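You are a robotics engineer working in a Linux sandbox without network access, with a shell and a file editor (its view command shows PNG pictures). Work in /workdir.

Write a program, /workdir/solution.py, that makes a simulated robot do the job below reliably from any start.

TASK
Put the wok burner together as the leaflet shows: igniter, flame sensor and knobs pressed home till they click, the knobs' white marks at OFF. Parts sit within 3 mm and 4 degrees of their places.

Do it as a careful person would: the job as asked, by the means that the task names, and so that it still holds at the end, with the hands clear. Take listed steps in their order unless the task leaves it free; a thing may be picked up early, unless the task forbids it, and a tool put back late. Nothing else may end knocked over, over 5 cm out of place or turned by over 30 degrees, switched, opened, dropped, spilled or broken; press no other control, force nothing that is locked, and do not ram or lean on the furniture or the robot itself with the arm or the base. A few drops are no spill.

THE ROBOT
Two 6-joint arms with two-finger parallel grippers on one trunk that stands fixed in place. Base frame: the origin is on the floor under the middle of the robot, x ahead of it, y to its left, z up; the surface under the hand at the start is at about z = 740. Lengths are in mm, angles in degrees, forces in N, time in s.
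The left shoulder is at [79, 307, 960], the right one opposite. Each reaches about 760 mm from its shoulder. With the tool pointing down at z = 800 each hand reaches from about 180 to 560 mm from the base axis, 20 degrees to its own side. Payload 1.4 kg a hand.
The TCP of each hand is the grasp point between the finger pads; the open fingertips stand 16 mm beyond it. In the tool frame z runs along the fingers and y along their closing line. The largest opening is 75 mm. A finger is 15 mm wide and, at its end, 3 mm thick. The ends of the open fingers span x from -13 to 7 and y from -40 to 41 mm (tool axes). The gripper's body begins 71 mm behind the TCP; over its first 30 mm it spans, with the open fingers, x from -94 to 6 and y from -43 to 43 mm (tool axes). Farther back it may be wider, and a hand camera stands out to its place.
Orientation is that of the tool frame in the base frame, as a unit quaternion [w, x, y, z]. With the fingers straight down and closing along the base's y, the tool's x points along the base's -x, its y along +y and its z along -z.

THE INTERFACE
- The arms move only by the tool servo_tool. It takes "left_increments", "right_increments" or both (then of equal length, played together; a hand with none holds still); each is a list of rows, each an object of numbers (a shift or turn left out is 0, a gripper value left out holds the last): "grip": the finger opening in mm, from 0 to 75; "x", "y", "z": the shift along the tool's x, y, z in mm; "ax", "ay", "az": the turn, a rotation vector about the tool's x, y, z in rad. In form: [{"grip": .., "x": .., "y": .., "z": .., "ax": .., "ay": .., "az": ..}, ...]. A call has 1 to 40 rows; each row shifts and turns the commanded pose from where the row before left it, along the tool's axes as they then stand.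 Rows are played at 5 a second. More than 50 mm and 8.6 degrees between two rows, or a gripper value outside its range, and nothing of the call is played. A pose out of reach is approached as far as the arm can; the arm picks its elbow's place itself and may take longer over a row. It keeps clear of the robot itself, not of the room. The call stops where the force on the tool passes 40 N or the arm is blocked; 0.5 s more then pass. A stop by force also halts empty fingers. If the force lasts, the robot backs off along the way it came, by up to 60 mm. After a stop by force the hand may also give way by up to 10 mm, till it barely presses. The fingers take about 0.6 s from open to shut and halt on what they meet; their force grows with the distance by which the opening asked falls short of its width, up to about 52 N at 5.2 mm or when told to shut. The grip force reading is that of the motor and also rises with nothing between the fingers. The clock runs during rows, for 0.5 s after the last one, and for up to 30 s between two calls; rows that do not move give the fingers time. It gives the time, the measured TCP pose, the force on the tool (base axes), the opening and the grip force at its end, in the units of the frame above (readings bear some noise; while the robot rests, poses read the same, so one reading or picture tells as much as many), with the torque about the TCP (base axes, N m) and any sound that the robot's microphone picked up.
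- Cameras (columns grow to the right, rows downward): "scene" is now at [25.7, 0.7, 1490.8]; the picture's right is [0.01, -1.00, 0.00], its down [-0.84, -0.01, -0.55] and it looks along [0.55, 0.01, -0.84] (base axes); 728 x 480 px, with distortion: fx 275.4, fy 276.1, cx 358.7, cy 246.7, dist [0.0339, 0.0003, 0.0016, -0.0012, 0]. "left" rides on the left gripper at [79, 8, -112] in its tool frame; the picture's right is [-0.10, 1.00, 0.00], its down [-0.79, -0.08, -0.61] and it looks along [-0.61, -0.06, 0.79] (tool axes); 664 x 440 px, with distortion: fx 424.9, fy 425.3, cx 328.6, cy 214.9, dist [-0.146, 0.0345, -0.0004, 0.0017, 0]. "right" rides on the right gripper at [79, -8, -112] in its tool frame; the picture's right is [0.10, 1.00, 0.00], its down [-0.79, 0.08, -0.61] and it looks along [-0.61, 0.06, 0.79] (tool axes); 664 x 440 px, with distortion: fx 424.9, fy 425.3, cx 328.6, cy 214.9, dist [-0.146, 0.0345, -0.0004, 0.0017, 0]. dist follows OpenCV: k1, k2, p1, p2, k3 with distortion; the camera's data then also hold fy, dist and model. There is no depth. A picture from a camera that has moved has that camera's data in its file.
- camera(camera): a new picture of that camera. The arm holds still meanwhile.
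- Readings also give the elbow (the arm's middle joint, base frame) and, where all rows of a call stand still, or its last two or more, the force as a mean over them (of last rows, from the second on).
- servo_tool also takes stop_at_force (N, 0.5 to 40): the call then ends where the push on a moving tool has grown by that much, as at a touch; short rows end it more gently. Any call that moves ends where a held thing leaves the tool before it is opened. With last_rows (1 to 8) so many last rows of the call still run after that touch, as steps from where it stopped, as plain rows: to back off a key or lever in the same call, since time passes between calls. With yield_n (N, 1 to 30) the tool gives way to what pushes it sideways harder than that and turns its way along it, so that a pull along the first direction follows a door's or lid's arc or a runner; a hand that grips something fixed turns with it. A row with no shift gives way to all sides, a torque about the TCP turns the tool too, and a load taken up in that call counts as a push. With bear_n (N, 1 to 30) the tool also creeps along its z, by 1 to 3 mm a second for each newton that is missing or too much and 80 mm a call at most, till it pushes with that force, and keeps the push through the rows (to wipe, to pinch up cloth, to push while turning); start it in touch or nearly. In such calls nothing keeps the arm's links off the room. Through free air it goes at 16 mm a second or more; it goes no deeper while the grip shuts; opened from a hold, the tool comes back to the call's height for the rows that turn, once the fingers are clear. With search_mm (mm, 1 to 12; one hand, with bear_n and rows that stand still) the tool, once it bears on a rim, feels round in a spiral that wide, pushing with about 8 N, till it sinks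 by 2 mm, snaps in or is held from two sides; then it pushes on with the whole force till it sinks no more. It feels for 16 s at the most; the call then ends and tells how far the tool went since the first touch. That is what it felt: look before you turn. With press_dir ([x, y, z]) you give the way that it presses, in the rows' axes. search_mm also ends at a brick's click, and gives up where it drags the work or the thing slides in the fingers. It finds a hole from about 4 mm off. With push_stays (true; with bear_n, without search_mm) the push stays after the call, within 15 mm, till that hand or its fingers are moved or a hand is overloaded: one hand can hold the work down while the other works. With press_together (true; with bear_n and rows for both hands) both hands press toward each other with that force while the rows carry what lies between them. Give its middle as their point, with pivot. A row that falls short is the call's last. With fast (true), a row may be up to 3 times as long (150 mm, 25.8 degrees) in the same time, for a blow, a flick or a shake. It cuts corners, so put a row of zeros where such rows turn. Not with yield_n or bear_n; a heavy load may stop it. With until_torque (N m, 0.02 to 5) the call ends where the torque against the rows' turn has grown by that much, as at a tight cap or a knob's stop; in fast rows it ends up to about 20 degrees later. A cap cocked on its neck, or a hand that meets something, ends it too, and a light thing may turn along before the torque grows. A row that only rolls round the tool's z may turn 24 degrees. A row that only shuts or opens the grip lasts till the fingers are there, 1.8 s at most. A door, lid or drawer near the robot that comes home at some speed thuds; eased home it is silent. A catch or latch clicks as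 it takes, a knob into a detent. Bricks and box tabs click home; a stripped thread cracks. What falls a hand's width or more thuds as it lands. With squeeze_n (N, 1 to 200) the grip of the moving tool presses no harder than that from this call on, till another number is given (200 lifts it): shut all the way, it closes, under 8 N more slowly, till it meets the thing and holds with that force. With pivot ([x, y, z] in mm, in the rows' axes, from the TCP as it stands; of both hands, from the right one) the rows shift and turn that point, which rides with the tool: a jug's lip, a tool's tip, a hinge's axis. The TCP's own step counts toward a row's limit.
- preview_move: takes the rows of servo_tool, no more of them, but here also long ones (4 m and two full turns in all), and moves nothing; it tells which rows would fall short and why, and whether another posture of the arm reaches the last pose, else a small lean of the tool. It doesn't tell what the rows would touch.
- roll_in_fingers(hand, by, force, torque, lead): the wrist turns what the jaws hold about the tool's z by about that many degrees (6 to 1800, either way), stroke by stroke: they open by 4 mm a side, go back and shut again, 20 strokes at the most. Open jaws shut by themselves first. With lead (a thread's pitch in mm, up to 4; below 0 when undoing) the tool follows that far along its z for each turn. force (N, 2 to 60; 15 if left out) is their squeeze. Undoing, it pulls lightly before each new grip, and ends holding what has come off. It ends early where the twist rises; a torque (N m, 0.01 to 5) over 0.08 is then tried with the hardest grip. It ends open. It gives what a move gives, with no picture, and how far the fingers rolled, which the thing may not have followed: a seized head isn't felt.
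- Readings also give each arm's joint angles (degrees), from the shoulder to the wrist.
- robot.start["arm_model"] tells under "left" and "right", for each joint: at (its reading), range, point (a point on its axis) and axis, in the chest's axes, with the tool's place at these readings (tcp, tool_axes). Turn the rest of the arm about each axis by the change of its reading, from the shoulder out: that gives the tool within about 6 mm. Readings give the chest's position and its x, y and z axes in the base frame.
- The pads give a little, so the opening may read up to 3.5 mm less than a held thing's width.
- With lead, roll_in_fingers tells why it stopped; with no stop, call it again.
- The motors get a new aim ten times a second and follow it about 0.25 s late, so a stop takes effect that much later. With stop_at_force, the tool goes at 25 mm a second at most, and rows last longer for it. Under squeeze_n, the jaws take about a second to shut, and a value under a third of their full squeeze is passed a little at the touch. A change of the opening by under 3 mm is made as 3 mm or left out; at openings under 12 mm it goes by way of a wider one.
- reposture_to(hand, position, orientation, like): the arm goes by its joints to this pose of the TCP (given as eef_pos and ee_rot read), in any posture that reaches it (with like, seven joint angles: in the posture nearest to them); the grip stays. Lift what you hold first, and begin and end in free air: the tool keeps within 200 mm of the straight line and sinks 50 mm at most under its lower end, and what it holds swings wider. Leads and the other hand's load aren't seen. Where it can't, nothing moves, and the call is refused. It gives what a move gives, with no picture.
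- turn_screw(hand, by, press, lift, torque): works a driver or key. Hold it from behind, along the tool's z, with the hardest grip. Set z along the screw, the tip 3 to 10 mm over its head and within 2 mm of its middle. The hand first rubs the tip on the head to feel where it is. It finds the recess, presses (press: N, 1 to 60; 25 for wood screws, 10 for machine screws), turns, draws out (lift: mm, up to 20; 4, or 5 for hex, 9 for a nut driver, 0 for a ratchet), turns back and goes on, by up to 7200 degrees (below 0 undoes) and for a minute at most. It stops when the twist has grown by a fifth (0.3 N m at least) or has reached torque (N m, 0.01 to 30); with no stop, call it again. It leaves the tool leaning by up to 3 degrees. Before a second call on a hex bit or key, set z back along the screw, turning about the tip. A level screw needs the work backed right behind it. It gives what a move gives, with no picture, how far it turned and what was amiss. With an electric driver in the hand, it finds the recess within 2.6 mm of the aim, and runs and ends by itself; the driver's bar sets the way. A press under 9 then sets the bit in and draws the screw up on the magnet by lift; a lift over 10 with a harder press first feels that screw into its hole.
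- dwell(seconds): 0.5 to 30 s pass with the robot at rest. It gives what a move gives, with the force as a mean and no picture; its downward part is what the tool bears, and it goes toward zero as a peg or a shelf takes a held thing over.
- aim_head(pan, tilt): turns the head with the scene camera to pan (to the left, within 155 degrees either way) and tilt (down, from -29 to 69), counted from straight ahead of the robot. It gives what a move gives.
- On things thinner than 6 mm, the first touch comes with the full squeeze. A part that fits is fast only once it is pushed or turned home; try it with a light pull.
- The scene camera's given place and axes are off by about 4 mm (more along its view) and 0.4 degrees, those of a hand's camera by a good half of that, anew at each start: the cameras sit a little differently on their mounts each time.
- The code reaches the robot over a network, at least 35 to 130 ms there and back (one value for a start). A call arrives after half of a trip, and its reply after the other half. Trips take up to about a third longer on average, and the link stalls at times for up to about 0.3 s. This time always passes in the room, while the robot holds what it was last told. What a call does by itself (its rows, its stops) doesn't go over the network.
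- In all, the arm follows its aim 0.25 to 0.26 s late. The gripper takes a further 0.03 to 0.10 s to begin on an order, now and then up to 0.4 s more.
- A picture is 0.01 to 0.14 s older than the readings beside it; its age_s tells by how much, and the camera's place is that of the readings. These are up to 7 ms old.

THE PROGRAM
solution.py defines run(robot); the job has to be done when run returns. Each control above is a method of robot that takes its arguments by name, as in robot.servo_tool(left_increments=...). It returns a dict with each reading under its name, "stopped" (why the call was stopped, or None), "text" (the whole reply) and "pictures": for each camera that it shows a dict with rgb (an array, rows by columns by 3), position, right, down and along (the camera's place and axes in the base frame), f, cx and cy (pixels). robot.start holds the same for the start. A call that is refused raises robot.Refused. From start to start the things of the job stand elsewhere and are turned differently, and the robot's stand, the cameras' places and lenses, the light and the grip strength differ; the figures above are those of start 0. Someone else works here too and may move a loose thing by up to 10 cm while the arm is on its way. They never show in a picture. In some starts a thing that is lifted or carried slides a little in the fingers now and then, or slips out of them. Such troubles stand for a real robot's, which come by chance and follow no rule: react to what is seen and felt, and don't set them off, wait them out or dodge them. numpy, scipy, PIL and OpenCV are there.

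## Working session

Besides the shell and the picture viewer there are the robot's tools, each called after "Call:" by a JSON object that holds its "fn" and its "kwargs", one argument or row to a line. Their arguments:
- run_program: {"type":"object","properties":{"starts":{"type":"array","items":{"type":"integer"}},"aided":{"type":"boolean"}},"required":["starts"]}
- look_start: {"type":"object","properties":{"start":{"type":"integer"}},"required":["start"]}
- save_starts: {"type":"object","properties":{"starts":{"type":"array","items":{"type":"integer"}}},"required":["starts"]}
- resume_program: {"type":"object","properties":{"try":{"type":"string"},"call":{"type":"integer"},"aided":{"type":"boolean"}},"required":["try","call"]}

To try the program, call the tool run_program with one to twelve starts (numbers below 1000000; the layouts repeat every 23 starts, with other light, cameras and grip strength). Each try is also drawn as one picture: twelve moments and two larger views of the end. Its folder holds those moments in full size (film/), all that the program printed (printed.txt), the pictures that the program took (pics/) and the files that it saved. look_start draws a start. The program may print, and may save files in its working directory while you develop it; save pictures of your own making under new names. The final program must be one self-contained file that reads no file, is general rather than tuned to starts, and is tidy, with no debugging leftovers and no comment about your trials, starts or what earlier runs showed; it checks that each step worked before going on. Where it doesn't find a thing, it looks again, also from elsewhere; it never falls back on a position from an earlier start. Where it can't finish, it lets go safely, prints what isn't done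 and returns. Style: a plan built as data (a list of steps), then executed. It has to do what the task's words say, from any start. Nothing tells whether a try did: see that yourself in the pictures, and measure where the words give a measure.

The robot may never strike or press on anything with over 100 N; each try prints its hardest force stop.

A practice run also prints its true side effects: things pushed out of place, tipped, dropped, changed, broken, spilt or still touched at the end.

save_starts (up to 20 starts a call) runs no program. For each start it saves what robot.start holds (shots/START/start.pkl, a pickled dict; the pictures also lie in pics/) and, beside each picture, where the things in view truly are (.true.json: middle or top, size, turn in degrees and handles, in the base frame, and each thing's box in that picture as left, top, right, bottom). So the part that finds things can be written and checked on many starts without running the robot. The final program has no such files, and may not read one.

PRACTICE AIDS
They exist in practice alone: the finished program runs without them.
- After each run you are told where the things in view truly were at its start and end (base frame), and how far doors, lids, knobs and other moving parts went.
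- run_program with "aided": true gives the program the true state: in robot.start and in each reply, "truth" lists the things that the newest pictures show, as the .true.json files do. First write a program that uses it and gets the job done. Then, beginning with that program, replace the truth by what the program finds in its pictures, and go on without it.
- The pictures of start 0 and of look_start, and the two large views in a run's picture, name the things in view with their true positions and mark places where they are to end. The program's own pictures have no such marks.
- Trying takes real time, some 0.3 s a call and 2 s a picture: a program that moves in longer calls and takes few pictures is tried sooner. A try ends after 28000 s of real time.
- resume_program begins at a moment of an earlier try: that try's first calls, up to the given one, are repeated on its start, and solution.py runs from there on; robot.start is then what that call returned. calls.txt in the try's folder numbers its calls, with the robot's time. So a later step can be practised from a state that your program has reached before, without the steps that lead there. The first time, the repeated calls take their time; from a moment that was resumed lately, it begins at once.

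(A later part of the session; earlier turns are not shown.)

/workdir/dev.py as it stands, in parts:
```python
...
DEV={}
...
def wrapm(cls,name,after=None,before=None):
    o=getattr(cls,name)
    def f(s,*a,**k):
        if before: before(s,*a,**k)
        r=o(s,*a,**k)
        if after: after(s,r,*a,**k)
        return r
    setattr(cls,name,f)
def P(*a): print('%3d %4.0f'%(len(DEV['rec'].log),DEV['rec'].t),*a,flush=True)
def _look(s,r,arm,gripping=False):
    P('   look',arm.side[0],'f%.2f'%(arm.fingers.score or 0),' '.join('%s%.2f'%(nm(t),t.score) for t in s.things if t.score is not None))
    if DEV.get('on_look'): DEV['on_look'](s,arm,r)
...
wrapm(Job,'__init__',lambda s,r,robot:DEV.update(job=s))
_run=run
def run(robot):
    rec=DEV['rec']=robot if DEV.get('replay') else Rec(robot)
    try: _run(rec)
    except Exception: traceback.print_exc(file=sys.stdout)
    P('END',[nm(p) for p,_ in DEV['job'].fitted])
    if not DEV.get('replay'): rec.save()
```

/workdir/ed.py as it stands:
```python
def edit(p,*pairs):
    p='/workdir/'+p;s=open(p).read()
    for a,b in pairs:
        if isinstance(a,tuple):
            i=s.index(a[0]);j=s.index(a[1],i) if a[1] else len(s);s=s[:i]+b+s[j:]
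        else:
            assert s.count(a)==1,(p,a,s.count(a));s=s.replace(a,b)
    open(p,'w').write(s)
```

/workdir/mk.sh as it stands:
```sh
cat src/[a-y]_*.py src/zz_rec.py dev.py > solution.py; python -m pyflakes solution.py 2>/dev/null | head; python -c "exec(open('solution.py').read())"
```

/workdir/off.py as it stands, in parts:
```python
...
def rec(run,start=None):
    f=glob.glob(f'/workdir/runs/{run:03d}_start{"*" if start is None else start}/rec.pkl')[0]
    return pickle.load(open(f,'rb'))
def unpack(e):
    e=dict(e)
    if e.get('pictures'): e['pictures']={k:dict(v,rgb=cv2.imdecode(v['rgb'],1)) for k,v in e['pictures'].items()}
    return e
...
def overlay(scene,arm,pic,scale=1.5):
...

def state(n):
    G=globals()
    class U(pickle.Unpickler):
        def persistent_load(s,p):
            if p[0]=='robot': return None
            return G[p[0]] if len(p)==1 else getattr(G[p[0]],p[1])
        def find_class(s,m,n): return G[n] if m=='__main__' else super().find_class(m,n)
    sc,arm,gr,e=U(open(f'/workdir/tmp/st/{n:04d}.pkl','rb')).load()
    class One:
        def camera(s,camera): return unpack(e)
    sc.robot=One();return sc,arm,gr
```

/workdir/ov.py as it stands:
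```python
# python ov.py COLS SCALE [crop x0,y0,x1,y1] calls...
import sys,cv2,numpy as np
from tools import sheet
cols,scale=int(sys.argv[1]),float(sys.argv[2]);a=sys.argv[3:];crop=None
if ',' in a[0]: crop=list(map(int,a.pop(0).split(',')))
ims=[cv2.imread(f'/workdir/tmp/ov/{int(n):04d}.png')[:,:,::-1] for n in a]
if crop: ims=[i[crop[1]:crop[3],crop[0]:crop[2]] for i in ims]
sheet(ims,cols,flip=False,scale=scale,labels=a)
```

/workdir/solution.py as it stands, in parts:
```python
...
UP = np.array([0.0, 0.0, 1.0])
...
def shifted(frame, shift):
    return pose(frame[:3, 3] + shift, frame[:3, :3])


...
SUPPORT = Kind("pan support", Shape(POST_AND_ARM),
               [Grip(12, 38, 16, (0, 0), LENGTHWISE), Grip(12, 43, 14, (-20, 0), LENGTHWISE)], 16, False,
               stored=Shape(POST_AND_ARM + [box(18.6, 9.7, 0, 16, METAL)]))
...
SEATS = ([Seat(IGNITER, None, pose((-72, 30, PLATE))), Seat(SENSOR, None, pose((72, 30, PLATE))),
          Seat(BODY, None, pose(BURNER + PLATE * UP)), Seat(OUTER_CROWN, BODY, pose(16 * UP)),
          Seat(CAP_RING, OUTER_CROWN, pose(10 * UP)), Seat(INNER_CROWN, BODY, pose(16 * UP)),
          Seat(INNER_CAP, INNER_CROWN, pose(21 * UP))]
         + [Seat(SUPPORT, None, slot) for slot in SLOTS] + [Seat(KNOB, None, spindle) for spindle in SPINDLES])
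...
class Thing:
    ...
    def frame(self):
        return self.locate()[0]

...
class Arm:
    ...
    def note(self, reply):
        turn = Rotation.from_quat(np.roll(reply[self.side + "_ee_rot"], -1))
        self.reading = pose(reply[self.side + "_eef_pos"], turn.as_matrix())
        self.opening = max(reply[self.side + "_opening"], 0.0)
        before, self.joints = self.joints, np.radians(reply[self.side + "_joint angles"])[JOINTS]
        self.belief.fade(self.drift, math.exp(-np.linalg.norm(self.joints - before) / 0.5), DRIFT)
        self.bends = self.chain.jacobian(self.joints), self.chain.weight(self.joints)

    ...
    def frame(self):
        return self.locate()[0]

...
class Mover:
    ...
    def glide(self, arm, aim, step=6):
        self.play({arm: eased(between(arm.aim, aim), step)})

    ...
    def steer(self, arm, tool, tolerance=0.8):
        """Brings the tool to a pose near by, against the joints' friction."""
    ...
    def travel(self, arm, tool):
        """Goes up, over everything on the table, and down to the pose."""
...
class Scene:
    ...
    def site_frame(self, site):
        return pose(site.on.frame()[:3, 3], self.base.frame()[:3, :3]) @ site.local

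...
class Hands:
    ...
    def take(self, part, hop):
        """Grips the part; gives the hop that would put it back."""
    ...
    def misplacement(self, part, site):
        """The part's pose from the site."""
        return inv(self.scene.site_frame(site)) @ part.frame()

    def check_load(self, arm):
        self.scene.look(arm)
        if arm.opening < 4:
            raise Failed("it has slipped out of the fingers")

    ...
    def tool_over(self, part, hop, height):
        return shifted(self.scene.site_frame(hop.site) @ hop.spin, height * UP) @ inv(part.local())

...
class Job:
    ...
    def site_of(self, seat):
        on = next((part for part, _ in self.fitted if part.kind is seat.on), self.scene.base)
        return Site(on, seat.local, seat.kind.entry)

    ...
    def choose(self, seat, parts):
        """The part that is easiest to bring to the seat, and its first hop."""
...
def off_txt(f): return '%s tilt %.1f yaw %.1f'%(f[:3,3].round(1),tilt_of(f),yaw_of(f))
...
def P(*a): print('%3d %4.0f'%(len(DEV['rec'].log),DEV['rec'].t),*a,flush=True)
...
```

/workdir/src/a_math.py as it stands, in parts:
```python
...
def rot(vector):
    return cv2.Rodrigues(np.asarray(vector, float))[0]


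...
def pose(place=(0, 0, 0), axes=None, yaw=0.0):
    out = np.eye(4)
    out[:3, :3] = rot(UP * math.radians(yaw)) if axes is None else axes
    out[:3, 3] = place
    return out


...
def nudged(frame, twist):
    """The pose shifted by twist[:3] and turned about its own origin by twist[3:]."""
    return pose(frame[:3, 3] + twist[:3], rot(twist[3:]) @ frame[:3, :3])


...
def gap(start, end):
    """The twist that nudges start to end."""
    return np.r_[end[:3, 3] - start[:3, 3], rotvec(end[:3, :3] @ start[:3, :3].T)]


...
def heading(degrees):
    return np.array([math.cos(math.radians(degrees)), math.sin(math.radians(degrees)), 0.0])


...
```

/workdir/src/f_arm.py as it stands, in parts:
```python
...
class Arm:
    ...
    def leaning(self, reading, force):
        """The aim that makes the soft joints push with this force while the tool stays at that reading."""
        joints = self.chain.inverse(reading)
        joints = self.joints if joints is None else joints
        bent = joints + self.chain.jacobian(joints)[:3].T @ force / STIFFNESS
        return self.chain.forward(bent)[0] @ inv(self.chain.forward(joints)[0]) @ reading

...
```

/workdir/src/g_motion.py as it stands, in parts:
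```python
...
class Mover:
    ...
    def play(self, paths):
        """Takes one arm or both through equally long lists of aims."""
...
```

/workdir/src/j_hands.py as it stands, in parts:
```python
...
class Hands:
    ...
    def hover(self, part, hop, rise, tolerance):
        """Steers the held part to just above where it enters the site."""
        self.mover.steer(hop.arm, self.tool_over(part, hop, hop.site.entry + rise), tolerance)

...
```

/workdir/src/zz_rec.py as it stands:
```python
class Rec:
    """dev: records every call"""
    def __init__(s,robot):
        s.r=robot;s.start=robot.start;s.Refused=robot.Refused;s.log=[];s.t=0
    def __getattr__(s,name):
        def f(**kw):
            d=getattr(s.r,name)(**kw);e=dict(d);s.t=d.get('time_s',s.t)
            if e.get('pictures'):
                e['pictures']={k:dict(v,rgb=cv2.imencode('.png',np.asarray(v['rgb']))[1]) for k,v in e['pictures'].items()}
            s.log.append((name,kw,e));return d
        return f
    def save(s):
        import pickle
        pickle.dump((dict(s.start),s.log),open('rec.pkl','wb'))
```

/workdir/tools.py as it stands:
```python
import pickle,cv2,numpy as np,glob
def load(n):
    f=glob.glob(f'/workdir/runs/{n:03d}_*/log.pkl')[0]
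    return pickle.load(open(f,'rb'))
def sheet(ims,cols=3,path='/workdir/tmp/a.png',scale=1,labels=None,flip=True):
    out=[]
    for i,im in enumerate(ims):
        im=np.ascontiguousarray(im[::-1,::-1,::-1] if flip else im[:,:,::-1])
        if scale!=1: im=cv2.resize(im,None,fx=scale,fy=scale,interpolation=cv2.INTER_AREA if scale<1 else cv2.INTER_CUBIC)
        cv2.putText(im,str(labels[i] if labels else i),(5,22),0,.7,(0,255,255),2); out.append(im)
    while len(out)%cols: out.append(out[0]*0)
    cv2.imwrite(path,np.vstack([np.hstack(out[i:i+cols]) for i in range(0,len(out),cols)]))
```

```bash
cd /workdir && python - <<'E'
from ed import edit
edit('dev.py',("_run=run\n",'''import pickle,io,base64,zlib
def dumps(obj):
    G=globals();ids={}
    for n,v in list(G.items()):
        if isinstance(v,type) and n[0].isupper() and v.__module__==Job.__module__: ids[id(v)]=(n,)
        if n.isupper() and isinstance(v,(Shape,Kind,Grip)): ids[id(v)]=(n,)
        if n.isupper() and isinstance(v,Kind):
            ids[id(v.shape)]=(n,'shape')
            if v.stored: ids[id(v.stored)]=(n,'stored')
    for k,s in enumerate(SEATS): ids[id(s)]=('SEATS',k)
    ids[id(DEV['rec'])]=('robot',)
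    class Pk(pickle.Pickler):
        def persistent_id(s,o): return ids.get(id(o))
    f=io.BytesIO();Pk(f).dump(obj);return zlib.compress(f.getvalue())
def loads(b):
    G=globals()
    class U(pickle.Unpickler):
        def persistent_load(s,p):
            if p[0]=='robot': return DEV['rec']
            return G[p[0]] if len(p)==1 else G[p[0]][p[1]] if isinstance(p[1],int) else getattr(G[p[0]],p[1])
    return U(io.BytesIO(zlib.decompress(b))).load()
def ncall(): return len(DEV['rec'].log)+DEV.get('call0',0)
def keep(job,*a):
    open(DEV.get('dir','.')+'/job_%04d.pkl'%ncall(),'wb').write(dumps((job,ncall())))
wrapm(Job,'fit',before=keep);wrapm(Job,'put_base_back',before=keep)
_run=run
'''),("%(len(DEV['rec'].log),","%(ncall(),"))
E
cat > mkres.py <<'E'
# python mkres.py JOB.pkl [exp.py]: dev solution that goes on from a saved job (use resume_program at that call)
import sys,base64,os
os.system('cat src/[a-y]_*.py src/zz_rec.py dev.py > solution.py')
with open('solution.py','a') as f:
    f.write('STATE=%r\n'%base64.b64encode(open(sys.argv[1],'rb').read()))
    f.write('''
def experiment(job):
    global Job,build_plan
    plan=build_plan(job);first=2+len(job.fitted)
    build_plan=lambda _:plan[first:];Job=type('Job',(),{'__init__':lambda s,r:None,'__module__':job.__class__.__module__})
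    class Same(job.__class__):
        def __new__(c,r): return job
    Job=job.__class__;new,init=Job.__new__,Job.__init__
    Job.__new__=staticmethod(lambda c,*a:job if a else object.__new__(c));Job.__init__=lambda s,r:None
    _run0(DEV['rec'])
_run0=_run
def _run(rec):
    job,DEV['call0']=loads(base64.b64decode(STATE));DEV['job']=job
    experiment(job)
''')
    if len(sys.argv)>2: f.write(open(sys.argv[2]).read())
os.system('python -m pyflakes solution.py 2>/dev/null | grep -v redefin | head')
E
cat > rp.py <<'E'
# exact replay: python rp.py RUN [START] [UPTO] -> tmp/ov/CALL.png overlays, tmp/st/CALL.pkl states (before each look); NEW=1 uses current solution.py
import sys,glob,os,pickle,shutil,io
import off
from off import Replay
run_,start=int(sys.argv[1]),(int(sys.argv[2]) if len(sys.argv)>2 and sys.argv[2]!='-' else None)
upto=int(sys.argv[3]) if len(sys.argv)>3 else 10**9
d=glob.glob(f'/workdir/runs/{run_:03d}_start{"*" if start is None else start}*')[0]
src=open('/workdir/solution.py' if os.environ.get('NEW') else d+'/solution.py').read()
exec(compile(src,'sol','exec'))
for p in ('tmp/ov','tmp/st'): shutil.rmtree(p,ignore_errors=True);os.makedirs(p)
class Rp(Replay):
    t=0
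    def __init__(s,*a):
        super().__init__(*a);s.full=s.log;s.log=[];s.Refused=KeyError
    def __getattr__(s,name):
        def f(**kw):
            n,k,e=s.full[len(s.log)]
            if ncall()>=upto: sys.stdout.flush();os._exit(0)
            assert n==name,(n,name,len(s.log))
            s.log.append(0);s.last=off.unpack(e);s.t=e.get('time_s',s.t);return s.last
        return f
r=Rp(run_,start);DEV['replay']=True;DEV['dir']='tmp/st'
def before(s,arm,gripping=False):
    open(f'tmp/st/{ncall()+1:04d}.pkl','wb').write(dumps((s,arm,gripping,r.full[len(r.log)][2])))
wrapm(Scene,'look',before=before)
def on_look(s,arm,pic):
    cv2.imwrite(f'tmp/ov/{ncall():04d}.png',off.overlay(s,arm,pic,2)[:,:,::-1])
DEV['on_look']=on_look
run(r)
E
python - <<'E'
from ed import edit
edit('off.py',(("def state(n):",None),'''def state(n,path='/workdir/tmp/st/%04d.pkl'):
    import zlib,io
    G=globals()
    class U(pickle.Unpickler):
        def persistent_load(s,p):
            if p[0]=='robot': return None
            return G[p[0]] if len(p)==1 else G[p[0]][p[1]] if isinstance(p[1],int) else getattr(G[p[0]],p[1])
    o=U(io.BytesIO(zlib.decompress(open(path%n,'rb').read()))).load()
    if len(o)==2: return o[0]
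    sc,arm,gr,e=o
    class One:
        def camera(s,camera): return unpack(e)
    sc.robot=One();return sc,arm,gr
'''),("else start}/rec.pkl","else start}*/rec.pkl"))
E
bash mk.sh; NEW=1 python rp.py 16 1 276 | tail -3; ls tmp/st | grep job; mkdir -p states; cp tmp/st/job_0274.pkl states/r16s1_0274.pkl
```

```text
274  478    look l f0.96 tray0.95 base0.82 outwn0.52 innap0.61 outng0.78 burdy0.78 innwn0.44
274  478   released [ 0.4 -0.2 -1. ] tilt 1.0 yaw 30.1
274  478 TAKE panrt [ 421. -379.  744.] right w 12 lean 25 last [-74. 104.  70.] cost 9
job_0073.pkl
job_0108.pkl
job_0134.pkl
job_0160.pkl
job_0196.pkl
job_0223.pkl
job_0249.pkl
job_0274.pkl
```

```bash
cd /workdir && cat > x1.py <<'E'
def tr(word='support'):
    d=DEV['rec'].log[-1][2];t=[t for t in d.get('truth') or [] if word in t['name']]
    t=min(t,key=lambda t:np.linalg.norm(np.array(t['centre'])-DEV['part'].frame()[:3,3]))
    return 'TRUE %s y%s t%s'%(t['centre'],t['yaw'],t['tilt'])
def raw(job,arm,rows,**k):
    d=DEV['rec'].servo_tool(**{arm.side+'_increments':rows},**k)
    for a in job.mover.arms: a.note(d)
    lines=[l for l in d['text'].split('\n') if not l.startswith(('left','right','chest','head','time'))]
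    P('  RAW',k.keys(),d['stopped'],lines,np.array(d[arm.side+'_wrist_force']),off_txt(job.hands.misplacement(DEV['part'],DEV['hop'].site)),tr())
    return d
def experiment(job):
    h,m=job.hands,job.mover
    seat=max((s for s in job.free_seats if s.kind is SUPPORT),key=lambda seat:job.scene.site_frame(job.site_of(seat))[:2,3]@[2,1])
    part,hop=job.choose(seat,[p for p in job.scene.parts if p.kind is SUPPORT]);arm=hop.arm
    h.take(part,hop);DEV.update(hop=hop,part=part)
    m.glide(arm,shifted(arm.aim,26*UP),5);m.travel(arm,h.tool_over(part,hop,46))
    for o in ((0,0),(2,2),(-2,3),(3,-2),(-3,-3)):
        o=job.scene.site_frame(hop.site)[:3,:3]@[*o,0]
        for rise,tol in ((9,1.5),(3,.8)):
            h.check_load(arm);m.steer(arm,shifted(h.tool_over(part,hop,16+rise),o),tol)
        m.glide(arm,shifted(arm.aim,-8*UP),3)
        h.check_load(arm);P(tr())
        down=(arm.reading[:3,:3].T@-UP).tolist()
        raw(job,arm,[{'x':0.}]*5,bear_n=8,search_mm=6,press_dir=down)
        h.check_load(arm)
        arm.aim=arm.reading
        raw(job,arm,[{'x':0.}]*2)
        m.glide(arm,shifted(arm.aim,(42-h.misplacement(part,hop.site)[2,3])*UP),4)
E
python mkres.py states/r16s1_0274.pkl x1.py; ls -la solution.py
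```

```text
-rw-r--r-- 1 agent agent 258081 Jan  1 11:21 solution.py
```

Call:
{"fn": "resume_program", "kwargs": {
  "try": "016_start1",
  "call": 274,
  "aided": true
}}

```text
start 1: the program ran to its end; ended at 538 s after 33 calls; force stops 0; side effects: wok support is still touched; picture: runs/017_start1/film.png
truly, at the start (base frame, mm): wok burner base middle [605.0, -4.0, 783.0], turned -93.0 degrees; burner body middle [535.0, 261.0, 762.0], turned -90.0 degrees; outer crown middle [375.0, 260.0, 752.0], turned -90.0 degrees; outer cap ring middle [454.0, 383.0, 750.0], turned -90.0 degrees; inner crown middle [564.0, 396.0, 758.0], turned -90.0 degrees; inner cap middle [339.0, 395.0, 751.0], turned -90.0 degrees; pan support middle [410.0, -248.0, 777.0], turned -90.0 degrees; pan support middle [410.0, -368.0, 777.0], turned -90.0 degrees; pan support middle [485.0, -248.0, 777.0], turned -90.0 degrees; pan support middle [485.0, -368.0, 777.0], turned -90.0 degrees; igniter pin middle [340.0, -245.0, 765.0], turned -90.0 degrees; flame sensor middle [340.0, -345.0, 765.0], turned -90.0 degrees; gas knob middle [561.0, -288.0, 759.0], turned -119.0 degrees; gas knob middle [648.0, -298.0, 755.0], turned -134.0 degrees; burner parts tray middle [445.0, -305.0, 750.0], turned -90.0 degrees; burner parts tray middle [449.0, 315.0, 745.0], turned -90.0 degrees
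truly, at the end (base frame, mm): wok burner base middle [390.0, 6.0, 783.0], turned -93.0 degrees; burner body middle [421.0, 5.0, 828.0], turned -121.0 degrees; outer crown middle [421.0, 5.0, 834.0], turned -101.0 degrees; outer cap ring middle [421.0, 4.0, 842.0], turned -149.0 degrees; inner crown middle [420.0, 5.0, 840.0], turned -135.0 degrees; inner cap middle [420.0, 5.0, 854.0], turned -150.0 degrees; pan support middle [410.0, -248.0, 777.0], turned -90.0 degrees; pan support middle [478.0, 62.0, 859.0], turned 42.0 degrees; pan support middle [485.0, -368.0, 777.0], turned -90.0 degrees; igniter pin middle [423.0, 77.0, 831.0], turned -30.0 degrees; flame sensor middle [417.0, -67.0, 831.0], turned -107.0 degrees; gas knob middle [561.0, -288.0, 759.0], turned -119.0 degrees; gas knob middle [648.0, -298.0, 755.0], turned -134.0 degrees; burner parts tray middle [450.0, 315.0, 745.0], turned -90.0 degrees; burner parts tray middle [445.0, -305.0, 750.0], turned -90.0 degrees
274    0 TAKE panrt [ 421. -379.  744.] right w 12 lean 25 last [-74. 104.  70.] cost 9
278  492    look r f0.82 tray0.94 panrt0.92 panrt0.89
279  495    steer err [-0.9  0.2  0.9  0.2  0.1  0. ] lag [-1.7  0.1 -0.1]
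280  495    look r f0.87 tray0.90 panrt0.94 panrt0.90
284  500    steer err [ 0.   0.4  0.1 -0.1 -0.  -0.1] lag [ 0.4  1.7 -1. ]
286  501    look r f0.87 tray0.92 panrt0.82 panrt0.81
286  501   held: opening 11.8 vs plan [-1.7 -1.1  0.3] tilt 0.6 yaw -0.3
290  514    look r f0.87 tray0.95 base0.87 igner0.80 panrt0.91 outng0.69
290  514    load [ 3.5 -0.2 64.2] open 11.8 off [-11.3 -12.1  39.7] tilt 0.8 yaw 0.1
291  516    steer err [-0.8 -0.5  1.   0.2 -0.3 -0.5] lag [ 3.7  5.8 10. ]
292  516    look r f0.87 tray0.95 base0.29 igner0.86 panrt0.85 outng0.71
292  516    load [ 3.9 -0.2 64.1] open 11.8 off [ 1.2 -2.4 22.2] tilt 0.5 yaw 0.3
297  522    steer err [-0.3 -0.5 -0.4  0.2 -0.1  0. ] lag [ 3.3  4.6 10.9]
299  524    look r f0.87 tray0.94 base0.92 igner0.72 panrt0.91 outng0.88
299  524    load [ 3.8 -0.3 64. ] open 11.8 off [-0.8  3.  16.5] tilt 0.3 yaw 0.1
299  524 TRUE [479.0, 64.0, 859.0] y42.0 t1
300  529   RAW dict_keys(['bear_n', 'search_mm', 'press_dir']) None ['the right tool went since the first touch: [8.3, 7.3, -0.7]'] [0.5 1.  6.2] [13.8  1.7 15.9] tilt 4.1 yaw 0.2 TRUE [489.0, 72.0, 858.0] y42.0 t5
301  529    look r f0.87 tray0.95 base0.95 igner0.85 panrt0.94
301  529    load [ 3.9 -0.2 63.8] open 11.8 off [13.9  2.9 17.6] tilt 4.2 yaw 0.3
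302  530   RAW dict_keys([]) None [] [ 0.4 -0.6  6. ] [13.9  3.2 17.4] tilt 4.2 yaw 0.3 TRUE [489.0, 72.0, 858.0] y42.0 t5
304  533    look r f0.87 tray0.95 base0.95 igner0.78 panrt0.94
304  533    load [ 3.9 -0.2 63.8] open 11.8 off [10.5  3.  17.7] tilt 2.4 yaw 0.4
Traceback (most recent call last):
  File "solution.py", line 1495, in run
    try: _run(rec)
         ~~~~^^^^^
  File "solution.py", line 1513, in _run
    experiment(job)
    ~~~~~~~~~~^^^^^
  File "solution.py", line 1533, in experiment
    h.check_load(arm);m.steer(arm,shifted(h.tool_over(part,hop,16+rise),o),tol)
                      ~~~~~~~^^^^^^^^^^^^^^^^^^^^^^^^^^^^^^^^^^^^^^^^^^^^^^^^^^
  File "solution.py", line 1439, in f
    r=o(s,*a,**k)
  File "solution.py", line 815, in steer
    raise Failed("the hand is held up")
<run_path>.Failed: the hand is held up
307  538 END ['igner', 'flaor', 'burdy', 'outwn', 'outng', 'innwn', 'innap']
```

```bash
cd /workdir && cat > t7.py <<'E'
import off,sys,numpy as np
from off import *
s,log=off.rec(16,1)[:2]
def rows(lo,hi,side='right'):
    out=[]
    for i in range(lo,hi+1):
        n,k,e=log[i-1]
        if n!='servo_tool': continue
        R=Rotation.from_quat(np.roll(e[side+'_ee_rot'],-1)).as_matrix();p=np.array(e[side+'_eef_pos'])
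        t=min((np.array(t['centre']) for t in e['truth'] if 'support' in t['name']),key=lambda c:np.linalg.norm(c-p))
        out.append((i,p,R,t,e[side+'_joint angles'],e[side+'_wrist_force']))
    return out
for lo,hi in ((287,341),(371,425)):
    o=rows(lo,hi)
    loc=np.mean([R.T@(t-p) for _,p,R,t,_,_ in o],0)
    B=rot(UP*math.radians(41)).T
    p0=None
    for i,p,R,t,j,F in o:
        q=p+R@loc
        if p0 is None: p0=q;j0=np.array(j)
        print(i,(B@(q-p0)).round(1),'res',(B@(t-q)).round(1),'dj',(np.array(j)-j0)[[0,1,3,4,5,6]].round(1))
    break
E
python t7.py
```

```text
287 [0. 0. 0.] res [ 2.9 -3.8 -4.1] dj [0. 0. 0. 0. 0. 0.]
289 [  3.9  18.4 -17.9] res [ 1.  -1.6 -2.2] dj [ 2.  -0.3  4.8 -4.3  0.4  1. ]
290 [ 6.6 16.8 -8.7] res [ 0.7 -1.9 -2.4] dj [ 2.  -0.6  3.4 -3.7  1.2  1.3]
291 [  5.4  15.8 -12.3] res [ 1.1 -0.3 -1.8] dj [ 1.9 -0.7  4.4 -4.2  1.   1.4]
293 [  7.5  13.4 -21.6] res [-0.3  1.5 -1.5] dj [ 1.6 -1.4  7.9 -7.3  0.9  1.2]
294 [  6.6  14.7 -21. ] res [-1.4 -0.6 -1.1] dj [ 1.8 -2.1  9.2 -7.9  1.   0.9]
295 [  7.   13.6 -18. ] res [ 0.2  1.3 -0.1] dj [ 1.6 -2.   8.5 -7.5  0.7  0.9]
296 [  8.5  13.4 -24.3] res [0.2 1.6 1.2] dj [  1.6  -5.1  16.1 -13.3   0.7   0.9]
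297 [  8.3  13.9 -24.6] res [0.4 1.1 1.5] dj [  1.6  -5.2  16.3 -13.4   0.8   0.9]
298 [  8.   12.9 -25.2] res [0.7 2.1 2.1] dj [  1.5  -5.4  16.8 -13.7   0.7   0.7]
299 [  8.1  13.7 -24.5] res [0.5 1.3 1.4] dj [  1.6  -5.1  16.2 -13.3   0.6   0.7]
300 [  8.3  15.1 -24.7] res [ 0.3 -0.1  1.6] dj [  1.6  -5.   16.  -13.2   0.4   0.8]
302 [ 0.4 15.3 -9.2] res [ 1.2 -0.8 -1.9] dj [ 1.7 -1.3  4.8 -3.2  0.5  0.8]
304 [  6.7  13.2 -15.5] res [-0.1  1.  -0.6] dj [ 1.4 -2.3  8.4 -7.2  0.5  1. ]
305 [10.  15.4 -9.1] res [ 0.2 -1.7 -0.9] dj [ 1.7 -1.6  5.7 -6.   0.7  1.1]
306 [  6.1  14.  -21.7] res [-1.   0.1 -0.4] dj [ 1.5 -2.5 10.1 -8.5  0.5  1. ]
307 [10.3 13.6 -6.8] res [-0.  -1.3 -1.3] dj [ 1.7 -2.1  6.3 -6.3  1.2  1.3]
308 [  7.6  13.3 -19.1] res [-0.3  0.1 -1. ] dj [ 1.6 -2.3  9.3 -8.2  0.8  1. ]
309 [  6.6  13.9 -16.4] res [-0.7 -0.5 -0.7] dj [ 1.6 -2.4  8.7 -7.5  0.8  1. ]
311 [  8.5  13.6 -19.8] res [-0.5  0.6 -0.2] dj [  1.6  -3.9  12.6 -10.6   0.8   1.2]
312 [ 10.   12.3 -17.9] res [-0.6  2.1  0.8] dj [ 1.4 -3.3 11.1 -9.9  0.7  1.2]
313 [  9.8  15.4 -19.2] res [-0.4 -1.  -0.9] dj [  1.7  -3.5  11.8 -10.4   0.7   1.3]
314 [  9.4  14.  -22. ] res [-0.6 -0.4 -0.1] dj [ 1.6 -2.5 10.4 -9.4  0.8  1.3]
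315 [ 10.4  13.6 -19.6] res [-1.   0.7  0.5] dj [ 1.6 -2.   8.9 -8.6  0.8  1.3]
316 [  9.7  13.6 -22.2] res [-0.3  0.7  0.1] dj [ 1.6 -2.3 10.  -9.2  0.8  1.3]
317 [  9.2  13.5 -22.8] res [-0.5  1.5 -0.3] dj [  1.5  -3.6  12.7 -11.    0.6   1.3]
318 [  9.8  13.3 -20. ] res [-0.4  1.1 -0. ] dj [  1.5  -3.1  11.2 -10.    0.7   1. ]
319 [  9.9  13.6 -24.7] res [-0.5  0.7  1.6] dj [  1.5  -6.   18.  -15.1   0.6   1. ]
320 [  9.6  13.1 -24.9] res [-0.2  1.3  1.8] dj [  1.5  -6.1  18.2 -15.2   0.7   0.9]
321 [  9.5  13.8 -25. ] res [-0.1  0.5  1.9] dj [  1.6  -6.1  18.3 -15.2   0.7   0.9]
322 [  9.4  13.5 -25.1] res [-0.   0.9  2. ] dj [  1.6  -6.3  18.7 -15.5   0.8   0.9]
323 [  9.6  13.9 -25.1] res [ 0.6 -0.2  2. ] dj [  1.4  -5.6  17.3 -14.5   0.1   1. ]
325 [  2.2  12.1 -11.1] res [ 0.9  1.1 -2. ] dj [ 1.3 -1.8  6.2 -4.7  0.5  1. ]
327 [  7.7  12.9 -17. ] res [-0.2 -0.9 -0. ] dj [ 1.4 -2.6  9.5 -8.3  0.4  1. ]
329 [  8.9  13.1 -19.7] res [-0.1 -1.   0.6] dj [  1.6  -3.4  11.6 -10.    0.8   1. ]
330 [  9.5  12.8 -19.9] res [-0.7 -0.6 -0.2] dj [  1.5  -3.4  11.8 -10.3   1.1   1.4]
331 [  9.7  13.  -20.2] res [-0.8 -0.8  0.1] dj [  1.5  -3.2  11.3 -10.    1.    1.4]
332 [  9.7  12.5 -20.6] res [-0.8 -0.4  0.5] dj [ 1.5 -2.5 10.  -9.2  1.   1.1]
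333 [ 10.   12.8 -21.4] res [-0.5  0.1  0.3] dj [ 1.6 -2.6 10.4 -9.5  0.9  1.2]
334 [  9.9  13.1 -21.7] res [-0.4 -0.2  0.6] dj [ 1.6 -2.6 10.5 -9.6  0.9  1.2]
335 [ 14.9  13.1 -25.8] res [-0.4 -0.5  0.7] dj [  1.6  -4.8  16.2 -14.9   0.9   1.2]
336 [ 14.7  13.1 -26.3] res [-0.2 -0.5  1.2] dj [  1.6  -5.3  17.2 -15.6   1.1   1.3]
337 [ 14.9  13.7 -26.1] res [ 0.3 -0.4  1. ] dj [  1.8  -4.7  15.9 -14.7   1.3   1.3]
338 [ 14.9  13.3 -26.1] res [ 0.2 -0.   1. ] dj [  1.7  -4.6  15.8 -14.6   1.2   1.2]
339 [ 14.9  13.7 -26.6] res [ 0.2 -0.3  1.5] dj [  1.7  -4.9  16.5 -15.2   1.1   1.3]
341 [  7.6  14.  -10.6] res [ 0.5 -1.1 -2.5] dj [ 1.8 -1.1  5.  -5.   1.3  1.4]
```

```bash
cd /workdir && cat > xlib.py <<'E'
def tr(word='support'):
    d=DEV['rec'].log[-1][2];t=[t for t in d.get('truth') or [] if word in t['name']]
    if not t: return ''
    t=min(t,key=lambda t:np.linalg.norm(np.array(t['centre'])-DEV['part'].frame()[:3,3]))
    return 'TRUE %s y%s t%s'%(t['centre'],t['yaw'],t['tilt'])
def say(job,tag,arm):
    d=DEV['rec'].log[-1][2]
    P('  ',tag,'F',np.array(d.get(arm.side+'_wrist_force',[0])),off_txt(job.hands.misplacement(DEV['part'],DEV['hop'].site)),tr(DEV.get('word','support')))
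QUIET=True
E
sed -i 's/^def _look(s,r,arm,gripping=False):/def _look(s,r,arm,gripping=False):\n    if DEV.get("on_look"): DEV["on_look"](s,arm,r)\n    if "QUIET" in globals(): return/; /^    if DEV.get(.on_look.): DEV\[.on_look.\](s,arm,r)$/{x;s/^/x/;/xx/{x;d};x}' dev.py; grep -n "on_look" dev.py
cat xlib.py > x1.py; cat >> x1.py <<'E'
def experiment(job):
    h,m=job.hands,job.mover
    seat=max((s for s in job.free_seats if s.kind is SUPPORT),key=lambda seat:job.scene.site_frame(job.site_of(seat))[:2,3]@[2,1])
    part,hop=job.choose(seat,[p for p in job.scene.parts if p.kind is SUPPORT]);arm=hop.arm
    h.take(part,hop);DEV.update(hop=hop,part=part)
    m.glide(arm,shifted(arm.aim,26*UP),5);m.travel(arm,h.tool_over(part,hop,46))
    for o,sy in (((0,0),1),((0,0),-1),((1.5,1.5),1),((-1.5,-1.5),1),((1.5,-1.5),-1),((-1.5,1.5),-1)):
        sx=-1;P('TRIAL',o,sy)
        t=hop._replace(spin=pose((o[0]-3*sx,o[1]-2.5*sy,1.5),rot(np.radians([-4*sy,4*sx,0]))))
        R=job.scene.site_frame(hop.site)[:3,:3]
        for rise,tol in ((9,1.5),(3,1.)):
            h.check_load(arm);h.hover(part,t,rise,tol)
        rim=shifted(arm.aim,-(h.misplacement(part,hop.site)[2,3]-14)*UP)
        for f in ((0,0,-1),(0,3.5*sy,-1),(3.5*sx,1*sy,-1.5)):
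            m.glide(arm,arm.leaning(rim,R@f),4);say(job,str(f),arm)
        bottom=nudged(rim,np.r_[gap(h.tool_over(part,t,14),h.tool_over(part,hop,-1))])
        m.glide(arm,bottom,4);say(job,'bottom',arm)
        if h.misplacement(part,hop.site)[2,3]>1.5:
            m.play({arm:[arm.leaning(bottom,1.5*heading(a)-2*UP) for a in range(0,400,40)]+[bottom]});say(job,'stir',arm)
        h.check_load(arm)
        m.glide(arm,shifted(bottom,40*UP),4);say(job,'up',arm)
E
python mkres.py states/r16s1_0274.pkl x1.py
```

```text
18:    if DEV.get("on_look"): DEV["on_look"](s,arm,r)
21:    if DEV.get('on_look'): DEV['on_look'](s,arm,r)
```

Call:
{"fn": "resume_program", "kwargs": {
  "try": "016_start1",
  "call": 274,
  "aided": true
}}

```text
start 1: the program ran to its end; ended at 644 s after 97 calls; force stops 0; side effects: wok support is still touched; picture: runs/018_start1/film.png
truly, at the start (base frame, mm): wok burner base middle [605.0, -4.0, 783.0], turned -93.0 degrees; burner body middle [535.0, 261.0, 762.0], turned -90.0 degrees; outer crown middle [375.0, 260.0, 752.0], turned -90.0 degrees; outer cap ring middle [454.0, 383.0, 750.0], turned -90.0 degrees; inner crown middle [564.0, 396.0, 758.0], turned -90.0 degrees; inner cap middle [339.0, 395.0, 751.0], turned -90.0 degrees; pan support middle [410.0, -248.0, 777.0], turned -90.0 degrees; pan support middle [410.0, -368.0, 777.0], turned -90.0 degrees; pan support middle [485.0, -248.0, 777.0], turned -90.0 degrees; pan support middle [485.0, -368.0, 777.0], turned -90.0 degrees; igniter pin middle [340.0, -245.0, 765.0], turned -90.0 degrees; flame sensor middle [340.0, -345.0, 765.0], turned -90.0 degrees; gas knob middle [561.0, -288.0, 759.0], turned -119.0 degrees; gas knob middle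 [648.0, -298.0, 755.0], turned -134.0 degrees; burner parts tray middle [445.0, -305.0, 750.0], turned -90.0 degrees; burner parts tray middle [449.0, 315.0, 745.0], turned -90.0 degrees
truly, at the end (base frame, mm): wok burner base middle [390.0, 6.0, 783.0], turned -93.0 degrees; burner body middle [421.0, 5.0, 828.0], turned -121.0 degrees; outer crown middle [421.0, 5.0, 834.0], turned -101.0 degrees; outer cap ring middle [421.0, 4.0, 842.0], turned -149.0 degrees; inner crown middle [420.0, 5.0, 840.0], turned -135.0 degrees; inner cap middle [420.0, 5.0, 854.0], turned -150.0 degrees; pan support middle [410.0, -248.0, 777.0], turned -90.0 degrees; pan support middle [490.0, 66.0, 879.0], turned 42.0 degrees; pan support middle [485.0, -368.0, 777.0], turned -90.0 degrees; igniter pin middle [423.0, 77.0, 831.0], turned -30.0 degrees; flame sensor middle [417.0, -67.0, 831.0], turned -107.0 degrees; gas knob middle [561.0, -288.0, 759.0], turned -119.0 degrees; gas knob middle [648.0, -298.0, 755.0], turned -134.0 degrees; burner parts tray middle [450.0, 315.0, 745.0], turned -90.0 degrees; burner parts tray middle [445.0, -305.0, 750.0], turned -90.0 degrees; wok burner leaflet middle [912.0, -68.0, 873.0], turned -92.0 degrees
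7] tilt 5.1 yaw 0.4 TRUE [480.0, 64.0, 856.0] y42.0 t7
340  593    (-3.5, 1, -1.5) F [ 7.5  6.2 -1.4] [-4.5  0.1  8.8] tilt 4.6 yaw 0.3 TRUE [478.0, 61.0, 849.0] y42.0 t6
341  596    bottom F [2.3 2.1 0.8] [-2.9 -1.6  0.8] tilt 1.2 yaw -0.0 TRUE [481.0, 61.0, 843.0] y42.0 t2
342  596    load [ 4.5  0.2 63.1] open 11.8 off [-2.7 -0.   0.8] tilt 1.3 yaw 0.2
343  601    up F [-0.7 -0.7 -1.6] [ 2.6 -0.3 37.6] tilt 0.7 yaw 0.1 TRUE [488.0, 67.0, 879.0] y42.0 t2
343  601 TRIAL (1.5, -1.5) -1
344  601    load [ 4.2  0.  63.2] open 11.8 off [ 3.8 -0.8 39.1] tilt 1.1 yaw -0.0
347  604    steer err [ 0.1  0.8 -0.1 -0.2  0.1  0.1] lag [ 5.2  6.7 16.5]
348  604    load [ 4.2 -0.  63.2] open 11.8 off [ 3.6  1.2 26.5] tilt 5.7 yaw -0.2
350  606    steer err [ 0.5  0.5  1.4  0.  -0.1 -0. ] lag [ 4.1  6.2 11. ]
351  608    (0, 0, -1) F [1.7 2.  0.9] [ 4.   1.4 17.6] tilt 6.1 yaw -0.1 TRUE [484.0, 64.0, 858.0] y42.0 t7
352  611    (0, -3.5, -1) F [0.3 2.2 0.7] [ 4.5 -4.5 15.6] tilt 5.5 yaw -0.6 TRUE [486.0, 62.0, 856.0] y41.0 t7
353  614    (-3.5, -1, -1.5) F [ 1.8  1.1 -0.7] [-4.3 -2.1  9.7] tilt 4.6 yaw -0.3 TRUE [481.0, 58.0, 851.0] y42.0 t6
354  617    bottom F [-2.  -2.5 -0.6] [-2.5  0.9  0.9] tilt 0.6 yaw 0.0 TRUE [481.0, 61.0, 843.0] y42.0 t2
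355  617    load [ 4.1  0.  63.1] open 11.8 off [-2.4  0.1  0.9] tilt 0.6 yaw -0.0
356  621    up F [-1.5 -1.1 -2.1] [ 3.4  0.6 37.8] tilt 0.9 yaw -0.1 TRUE [489.0, 66.0, 875.0] y42.0 t2
356  621 TRIAL (-1.5, 1.5) -1
357  621    load [ 4.1  0.  63.1] open 11.8 off [ 4.3 -1.7 37.6] tilt 0.7 yaw -0.1
361  626    steer err [-1.4  0.1 -2.6 -0.   0.2  0.2] lag [4.  5.6 8.8]
362  626    load [ 4.  -0.  63.1] open 11.8 off [ 1.6  5.1 29.4] tilt 5.8 yaw -0.2
365  629    steer err [-0.8  0.6  1.7 -0.  -0.1  0.1] lag [ 4.3  5.2 13.4]
366  631    (0, 0, -1) F [1.  1.3 0.2] [ 1.5  3.  17.8] tilt 5.9 yaw -0.0 TRUE [482.0, 64.0, 858.0] y42.0 t7
367  633    (0, -3.5, -1) F [-0.3  3.8  0.2] [ 2.1 -3.9 15.8] tilt 5.6 yaw -0.6 TRUE [485.0, 61.0, 856.0] y41.0 t7
368  637    (-3.5, -1, -1.5) F [-7.1 -4.2 -3.9] [-4.9 -2.   8.5] tilt 4.6 yaw -0.3 TRUE [481.0, 58.0, 850.0] y42.0 t6
369  640    bottom F [-10.7  -7.9  -3.2] [-2.7 -1.   0.3] tilt 1.0 yaw -0.0 TRUE [481.0, 61.0, 843.0] y42.0 t1
370  640    load [ 3.8  0.  63.1] open 11.8 off [-2.8 -0.1  0.5] tilt 1.0 yaw -0.2
371  644    up F [-1.6 -1.6 -1.6] [ 2.7 -1.7 34.9] tilt 0.8 yaw -0.1 TRUE [490.0, 66.0, 879.0] y42.0 t2
371  644 END ['igner', 'flaor', 'burdy', 'outwn', 'outng', 'innwn', 'innap']
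```

```bash
cd /workdir && sed -i '21d' dev.py && grep -v "steer\|load" runs/018_start1/printed.txt | head -38 | cut -c1-130
```

```text
274    0 TAKE panrt [ 421. -379.  744.] right w 12 lean 25 last [-74. 104.  70.] cost 9
283  498   held: opening 11.8 vs plan [-1.8 -0.1 -0.2] tilt 0.5 yaw -0.1
286  512 TRIAL (0, 0) 1
293  519    (0, 0, -1) F [-6.9 -6.4 -1.5] [ 3.   0.3 15.3] tilt 5.8 yaw 0.4 TRUE [482.0, 65.0, 856.0] y43.0 t7
294  522    (0, 3.5, -1) F [-0.5 -3.6 -0.6] [ 3.4  3.7 15.6] tilt 5.6 yaw 0.8 TRUE [482.0, 65.0, 856.0] y43.0 t7
295  525    (-3.5, 1, -1.5) F [ 2.2  1.1 -0.5] [-3.7  0.3  8.1] tilt 4.7 yaw 0.3 TRUE [478.0, 61.0, 849.0] y42.0 t6
296  528    bottom F [-2.8 -2.1 -0.9] [-2.  -1.6  0. ] tilt 0.9 yaw 0.0 TRUE [481.0, 61.0, 843.0] y42.0 t2
298  532    up F [-1.9 -0.7 -2.1] [ 4.1  0.5 37.7] tilt 0.8 yaw 0.1 TRUE [488.0, 66.0, 875.0] y42.0 t2
298  532 TRIAL (0, 0) -1
305  540    (0, 0, -1) F [2.1 2.  3.1] [ 3.2  2.  18. ] tilt 6.0 yaw -0.3 TRUE [483.0, 64.0, 858.0] y42.0 t7
306  542    (0, -3.5, -1) F [-1.6  1.   0.3] [ 3.9 -5.2 15.7] tilt 5.6 yaw -0.7 TRUE [485.0, 62.0, 856.0] y42.0 t7
307  546    (-3.5, -1, -1.5) F [ 0.7  1.2 -0.5] [-4.1 -2.9  7.4] tilt 4.4 yaw -0.5 TRUE [481.0, 58.0, 849.0] y42.0 t5
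308  548    bottom F [-8.6 -8.  -2.8] [-2.5  0.8 -0.1] tilt 0.8 yaw -0.0 TRUE [481.0, 61.0, 843.0] y42.0 t1
310  553    up F [-5.1 -4.4 -2.9] [ 2.3  0.5 36.4] tilt 0.2 yaw -0.2 TRUE [486.0, 65.0, 874.0] y42.0 t1
310  553 TRIAL (1.5, 1.5) 1
318  561    (0, 0, -1) F [-2.5 -0.9 -1.1] [ 3.9 -1.6 15.8] tilt 5.6 yaw 0.1 TRUE [483.0, 66.0, 856.0] y42.0 t7
319  564    (0, 3.5, -1) F [-0.8 -2.6  0.2] [ 3.7  3.4 16. ] tilt 5.5 yaw 0.6 TRUE [483.0, 66.0, 856.0] y42.0 t7
320  567    (-3.5, 1, -1.5) F [ 2.9  1.8 -0.1] [-4.5  0.7  6.6] tilt 4.5 yaw 0.5 TRUE [478.0, 61.0, 848.0] y42.0 t6
321  570    bottom F [-4.2 -4.  -3. ] [-2.8 -1.9  0.4] tilt 0.7 yaw 0.1 TRUE [481.0, 61.0, 843.0] y42.0 t1
323  574    up F [-1.1 -0.1 -2.2] [ 1.9  0.5 35. ] tilt 0.2 yaw 0.3 TRUE [489.0, 65.0, 873.0] y42.0 t1
323  574 TRIAL (-1.5, -1.5) 1
338  588    (0, 0, -1) F [-2.2 -3.7  0.3] [ 1.  -4.3 17. ] tilt 5.7 yaw 0.2 TRUE [483.0, 62.0, 858.0] y42.0 t7
339  590    (0, 3.5, -1) F [-0.2 -2.3 -2.3] [ 0.1  2.7 15.7] tilt 5.1 yaw 0.4 TRUE [480.0, 64.0, 856.0] y42.0 t7
340  593    (-3.5, 1, -1.5) F [ 7.5  6.2 -1.4] [-4.5  0.1  8.8] tilt 4.6 yaw 0.3 TRUE [478.0, 61.0, 849.0] y42.0 t6
341  596    bottom F [2.3 2.1 0.8] [-2.9 -1.6  0.8] tilt 1.2 yaw -0.0 TRUE [481.0, 61.0, 843.0] y42.0 t2
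343  601    up F [-0.7 -0.7 -1.6] [ 2.6 -0.3 37.6] tilt 0.7 yaw 0.1 TRUE [488.0, 67.0, 879.0] y42.0 t2
343  601 TRIAL (1.5, -1.5) -1
351  608    (0, 0, -1) F [1.7 2.  0.9] [ 4.   1.4 17.6] tilt 6.1 yaw -0.1 TRUE [484.0, 64.0, 858.0] y42.0 t7
352  611    (0, -3.5, -1) F [0.3 2.2 0.7] [ 4.5 -4.5 15.6] tilt 5.5 yaw -0.6 TRUE [486.0, 62.0, 856.0] y41.0 t7
353  614    (-3.5, -1, -1.5) F [ 1.8  1.1 -0.7] [-4.3 -2.1  9.7] tilt 4.6 yaw -0.3 TRUE [481.0, 58.0, 851.0] y42.0 t6
354  617    bottom F [-2.  -2.5 -0.6] [-2.5  0.9  0.9] tilt 0.6 yaw 0.0 TRUE [481.0, 61.0, 843.0] y42.0 t2
356  621    up F [-1.5 -1.1 -2.1] [ 3.4  0.6 37.8] tilt 0.9 yaw -0.1 TRUE [489.0, 66.0, 875.0] y42.0 t2
356  621 TRIAL (-1.5, 1.5) -1
366  631    (0, 0, -1) F [1.  1.3 0.2] [ 1.5  3.  17.8] tilt 5.9 yaw -0.0 TRUE [482.0, 64.0, 858.0] y42.0 t7
367  633    (0, -3.5, -1) F [-0.3  3.8  0.2] [ 2.1 -3.9 15.8] tilt 5.6 yaw -0.6 TRUE [485.0, 61.0, 856.0] y41.0 t7
368  637    (-3.5, -1, -1.5) F [-7.1 -4.2 -3.9] [-4.9 -2.   8.5] tilt 4.6 yaw -0.3 TRUE [481.0, 58.0, 850.0] y42.0 t6
369  640    bottom F [-10.7  -7.9  -3.2] [-2.7 -1.   0.3] tilt 1.0 yaw -0.0 TRUE [481.0, 61.0, 843.0] y42.0 t1
371  644    up F [-1.6 -1.6 -1.6] [ 2.7 -1.7 34.9] tilt 0.8 yaw -0.1 TRUE [490.0, 66.0, 879.0] y42.0 t2
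```

```bash
cd /workdir && python rp.py 18 1 > tmp/rp.txt; ls tmp/ov | tr '\n' ' '; python ov.py 3 1.5 520,330,860,880 281 283 297
```

```text
0278.png 0280.png 0283.png 0287.png 0291.png [ WARN:0@0.009] global loadsave.cpp:275 findDecoder imread_('/workdir/tmp/ov/0281.png'): can't open/read file: check file path/integrity
Traceback (most recent call last):
  File "/workdir/ov.py", line 6, in <module>
    ims=[cv2.imread(f'/workdir/tmp/ov/{int(n):04d}.png')[:,:,::-1] for n in a]
         ~~~~~~~~~~~~~~~~~~~~~~~~~~~~~~~~~~~~~~~~~~~~~~~^^^^^^^^^^
TypeError: 'NoneType' object is not subscriptable
```

```bash
cd /workdir && tail -12 tmp/rp.txt | cut -c1-200; diff <(head -20 runs/018_start1/printed.txt) <(head -20 tmp/rp.txt) | head -20 | cut -c1-200
```

```text
286  512 TRIAL (0, 0) 1
287  512    load [ 4.9  0.3 64. ] open 11.8 off [-13.6  -3.2  40.9] tilt 2.5 yaw -0.4
290  516    steer err [ 0.5  1.2  1.5  0.3 -0.2 -0.2] lag [ 5.5  6.7 12.3]
291  516    load [ 4.8  0.5 63.9] open 11.8 off [ 1.4 -1.  25.8] tilt 5.7 yaw 0.5
292  517    steer err [ 0.3  0.  -0.5  0.1  0.2 -0. ] lag [ 5.7  6.7 11.7]
Traceback (most recent call last):
  File "sol", line 1497, in run
  File "sol", line 1515, in _run
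  File "sol", line 1539, in experiment
  File "sol", line 1522, in say
TypeError: 'int' object is not subscriptable
293  519 END ['igner', 'flaor', 'burdy', 'outwn', 'outng', 'innwn', 'innap']
10,20c10,16
< 293  519    (0, 0, -1) F [-6.9 -6.4 -1.5] [ 3.   0.3 15.3] tilt 5.8 yaw 0.4 TRUE [482.0, 65.0, 856.0] y43.0 t7
< 294  522    (0, 3.5, -1) F [-0.5 -3.6 -0.6] [ 3.4  3.7 15.6] tilt 5.6 yaw 0.8 TRUE [482.0, 65.0, 856.0] y43.0 t7
< 295  525    (-3.5, 1, -1.5) F [ 2.2  1.1 -0.5] [-3.7  0.3  8.1] tilt 4.7 yaw 0.3 TRUE [478.0, 61.0, 849.0] y42.0 t6
< 296  528    bottom F [-2.8 -2.1 -0.9] [-2.  -1.6  0. ] tilt 0.9 yaw 0.0 TRUE [481.0, 61.0, 843.0] y42.0 t2
< 297  528    load [ 4.9  0.4 63.8] open 11.8 off [-2.   0.   0.6] tilt 1.0 yaw 0.2
< 298  532    up F [-1.9 -0.7 -2.1] [ 4.1  0.5 37.7] tilt 0.8 yaw 0.1 TRUE [488.0, 66.0, 875.0] y42.0 t2
< 298  532 TRIAL (0, 0) -1
< 299  532    load [ 4.8  0.1 63.7] open 11.8 off [ 3.7 -1.9 36.9] tilt 1.4 yaw 0.1
< 302  536    steer err [-0.7  0.2 -0.4  0.2  0.1 -0. ] lag [ 4.4  6.3 11.4]
< 303  536    load [ 4.8  0.  63.7] open 11.8 off [ 3.2  2.1 27.9] tilt 5.5 yaw -0.0
< 304  538    steer err [ 0.2 -0.4 -0.4  0.1 -0.1  0.1] lag [ 4.7  5.9 10.9]
---
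> Traceback (most recent call last):
>   File "sol", line 1497, in run
>   File "sol", line 1515, in _run
>   File "sol", line 1539, in experiment
>   File "sol", line 1522, in say
> TypeError: 'int' object is not subscriptable
> 293  519 END ['igner', 'flaor', 'burdy', 'outwn', 'outng', 'innwn', 'innap']
```

```bash
cd /workdir && sed -i 's/s.log.append(0);/s.log.append((n,k,e));/' rp.py && python rp.py 18 1 > tmp/rp.txt; ls tmp/ov | tr '\n' ' '; python ov.py 3 1.8 520,330,860,880 280 291 297
```

```text
0278.png 0280.png 0283.png 0287.png 0291.png 0297.png 0299.png 0303.png 0309.png 0311.png 0316.png 0322.png 0324.png 0327.png 0342.png 0344.png 0348.png 0355.png 0357.png 0362.png 0370.png 
```

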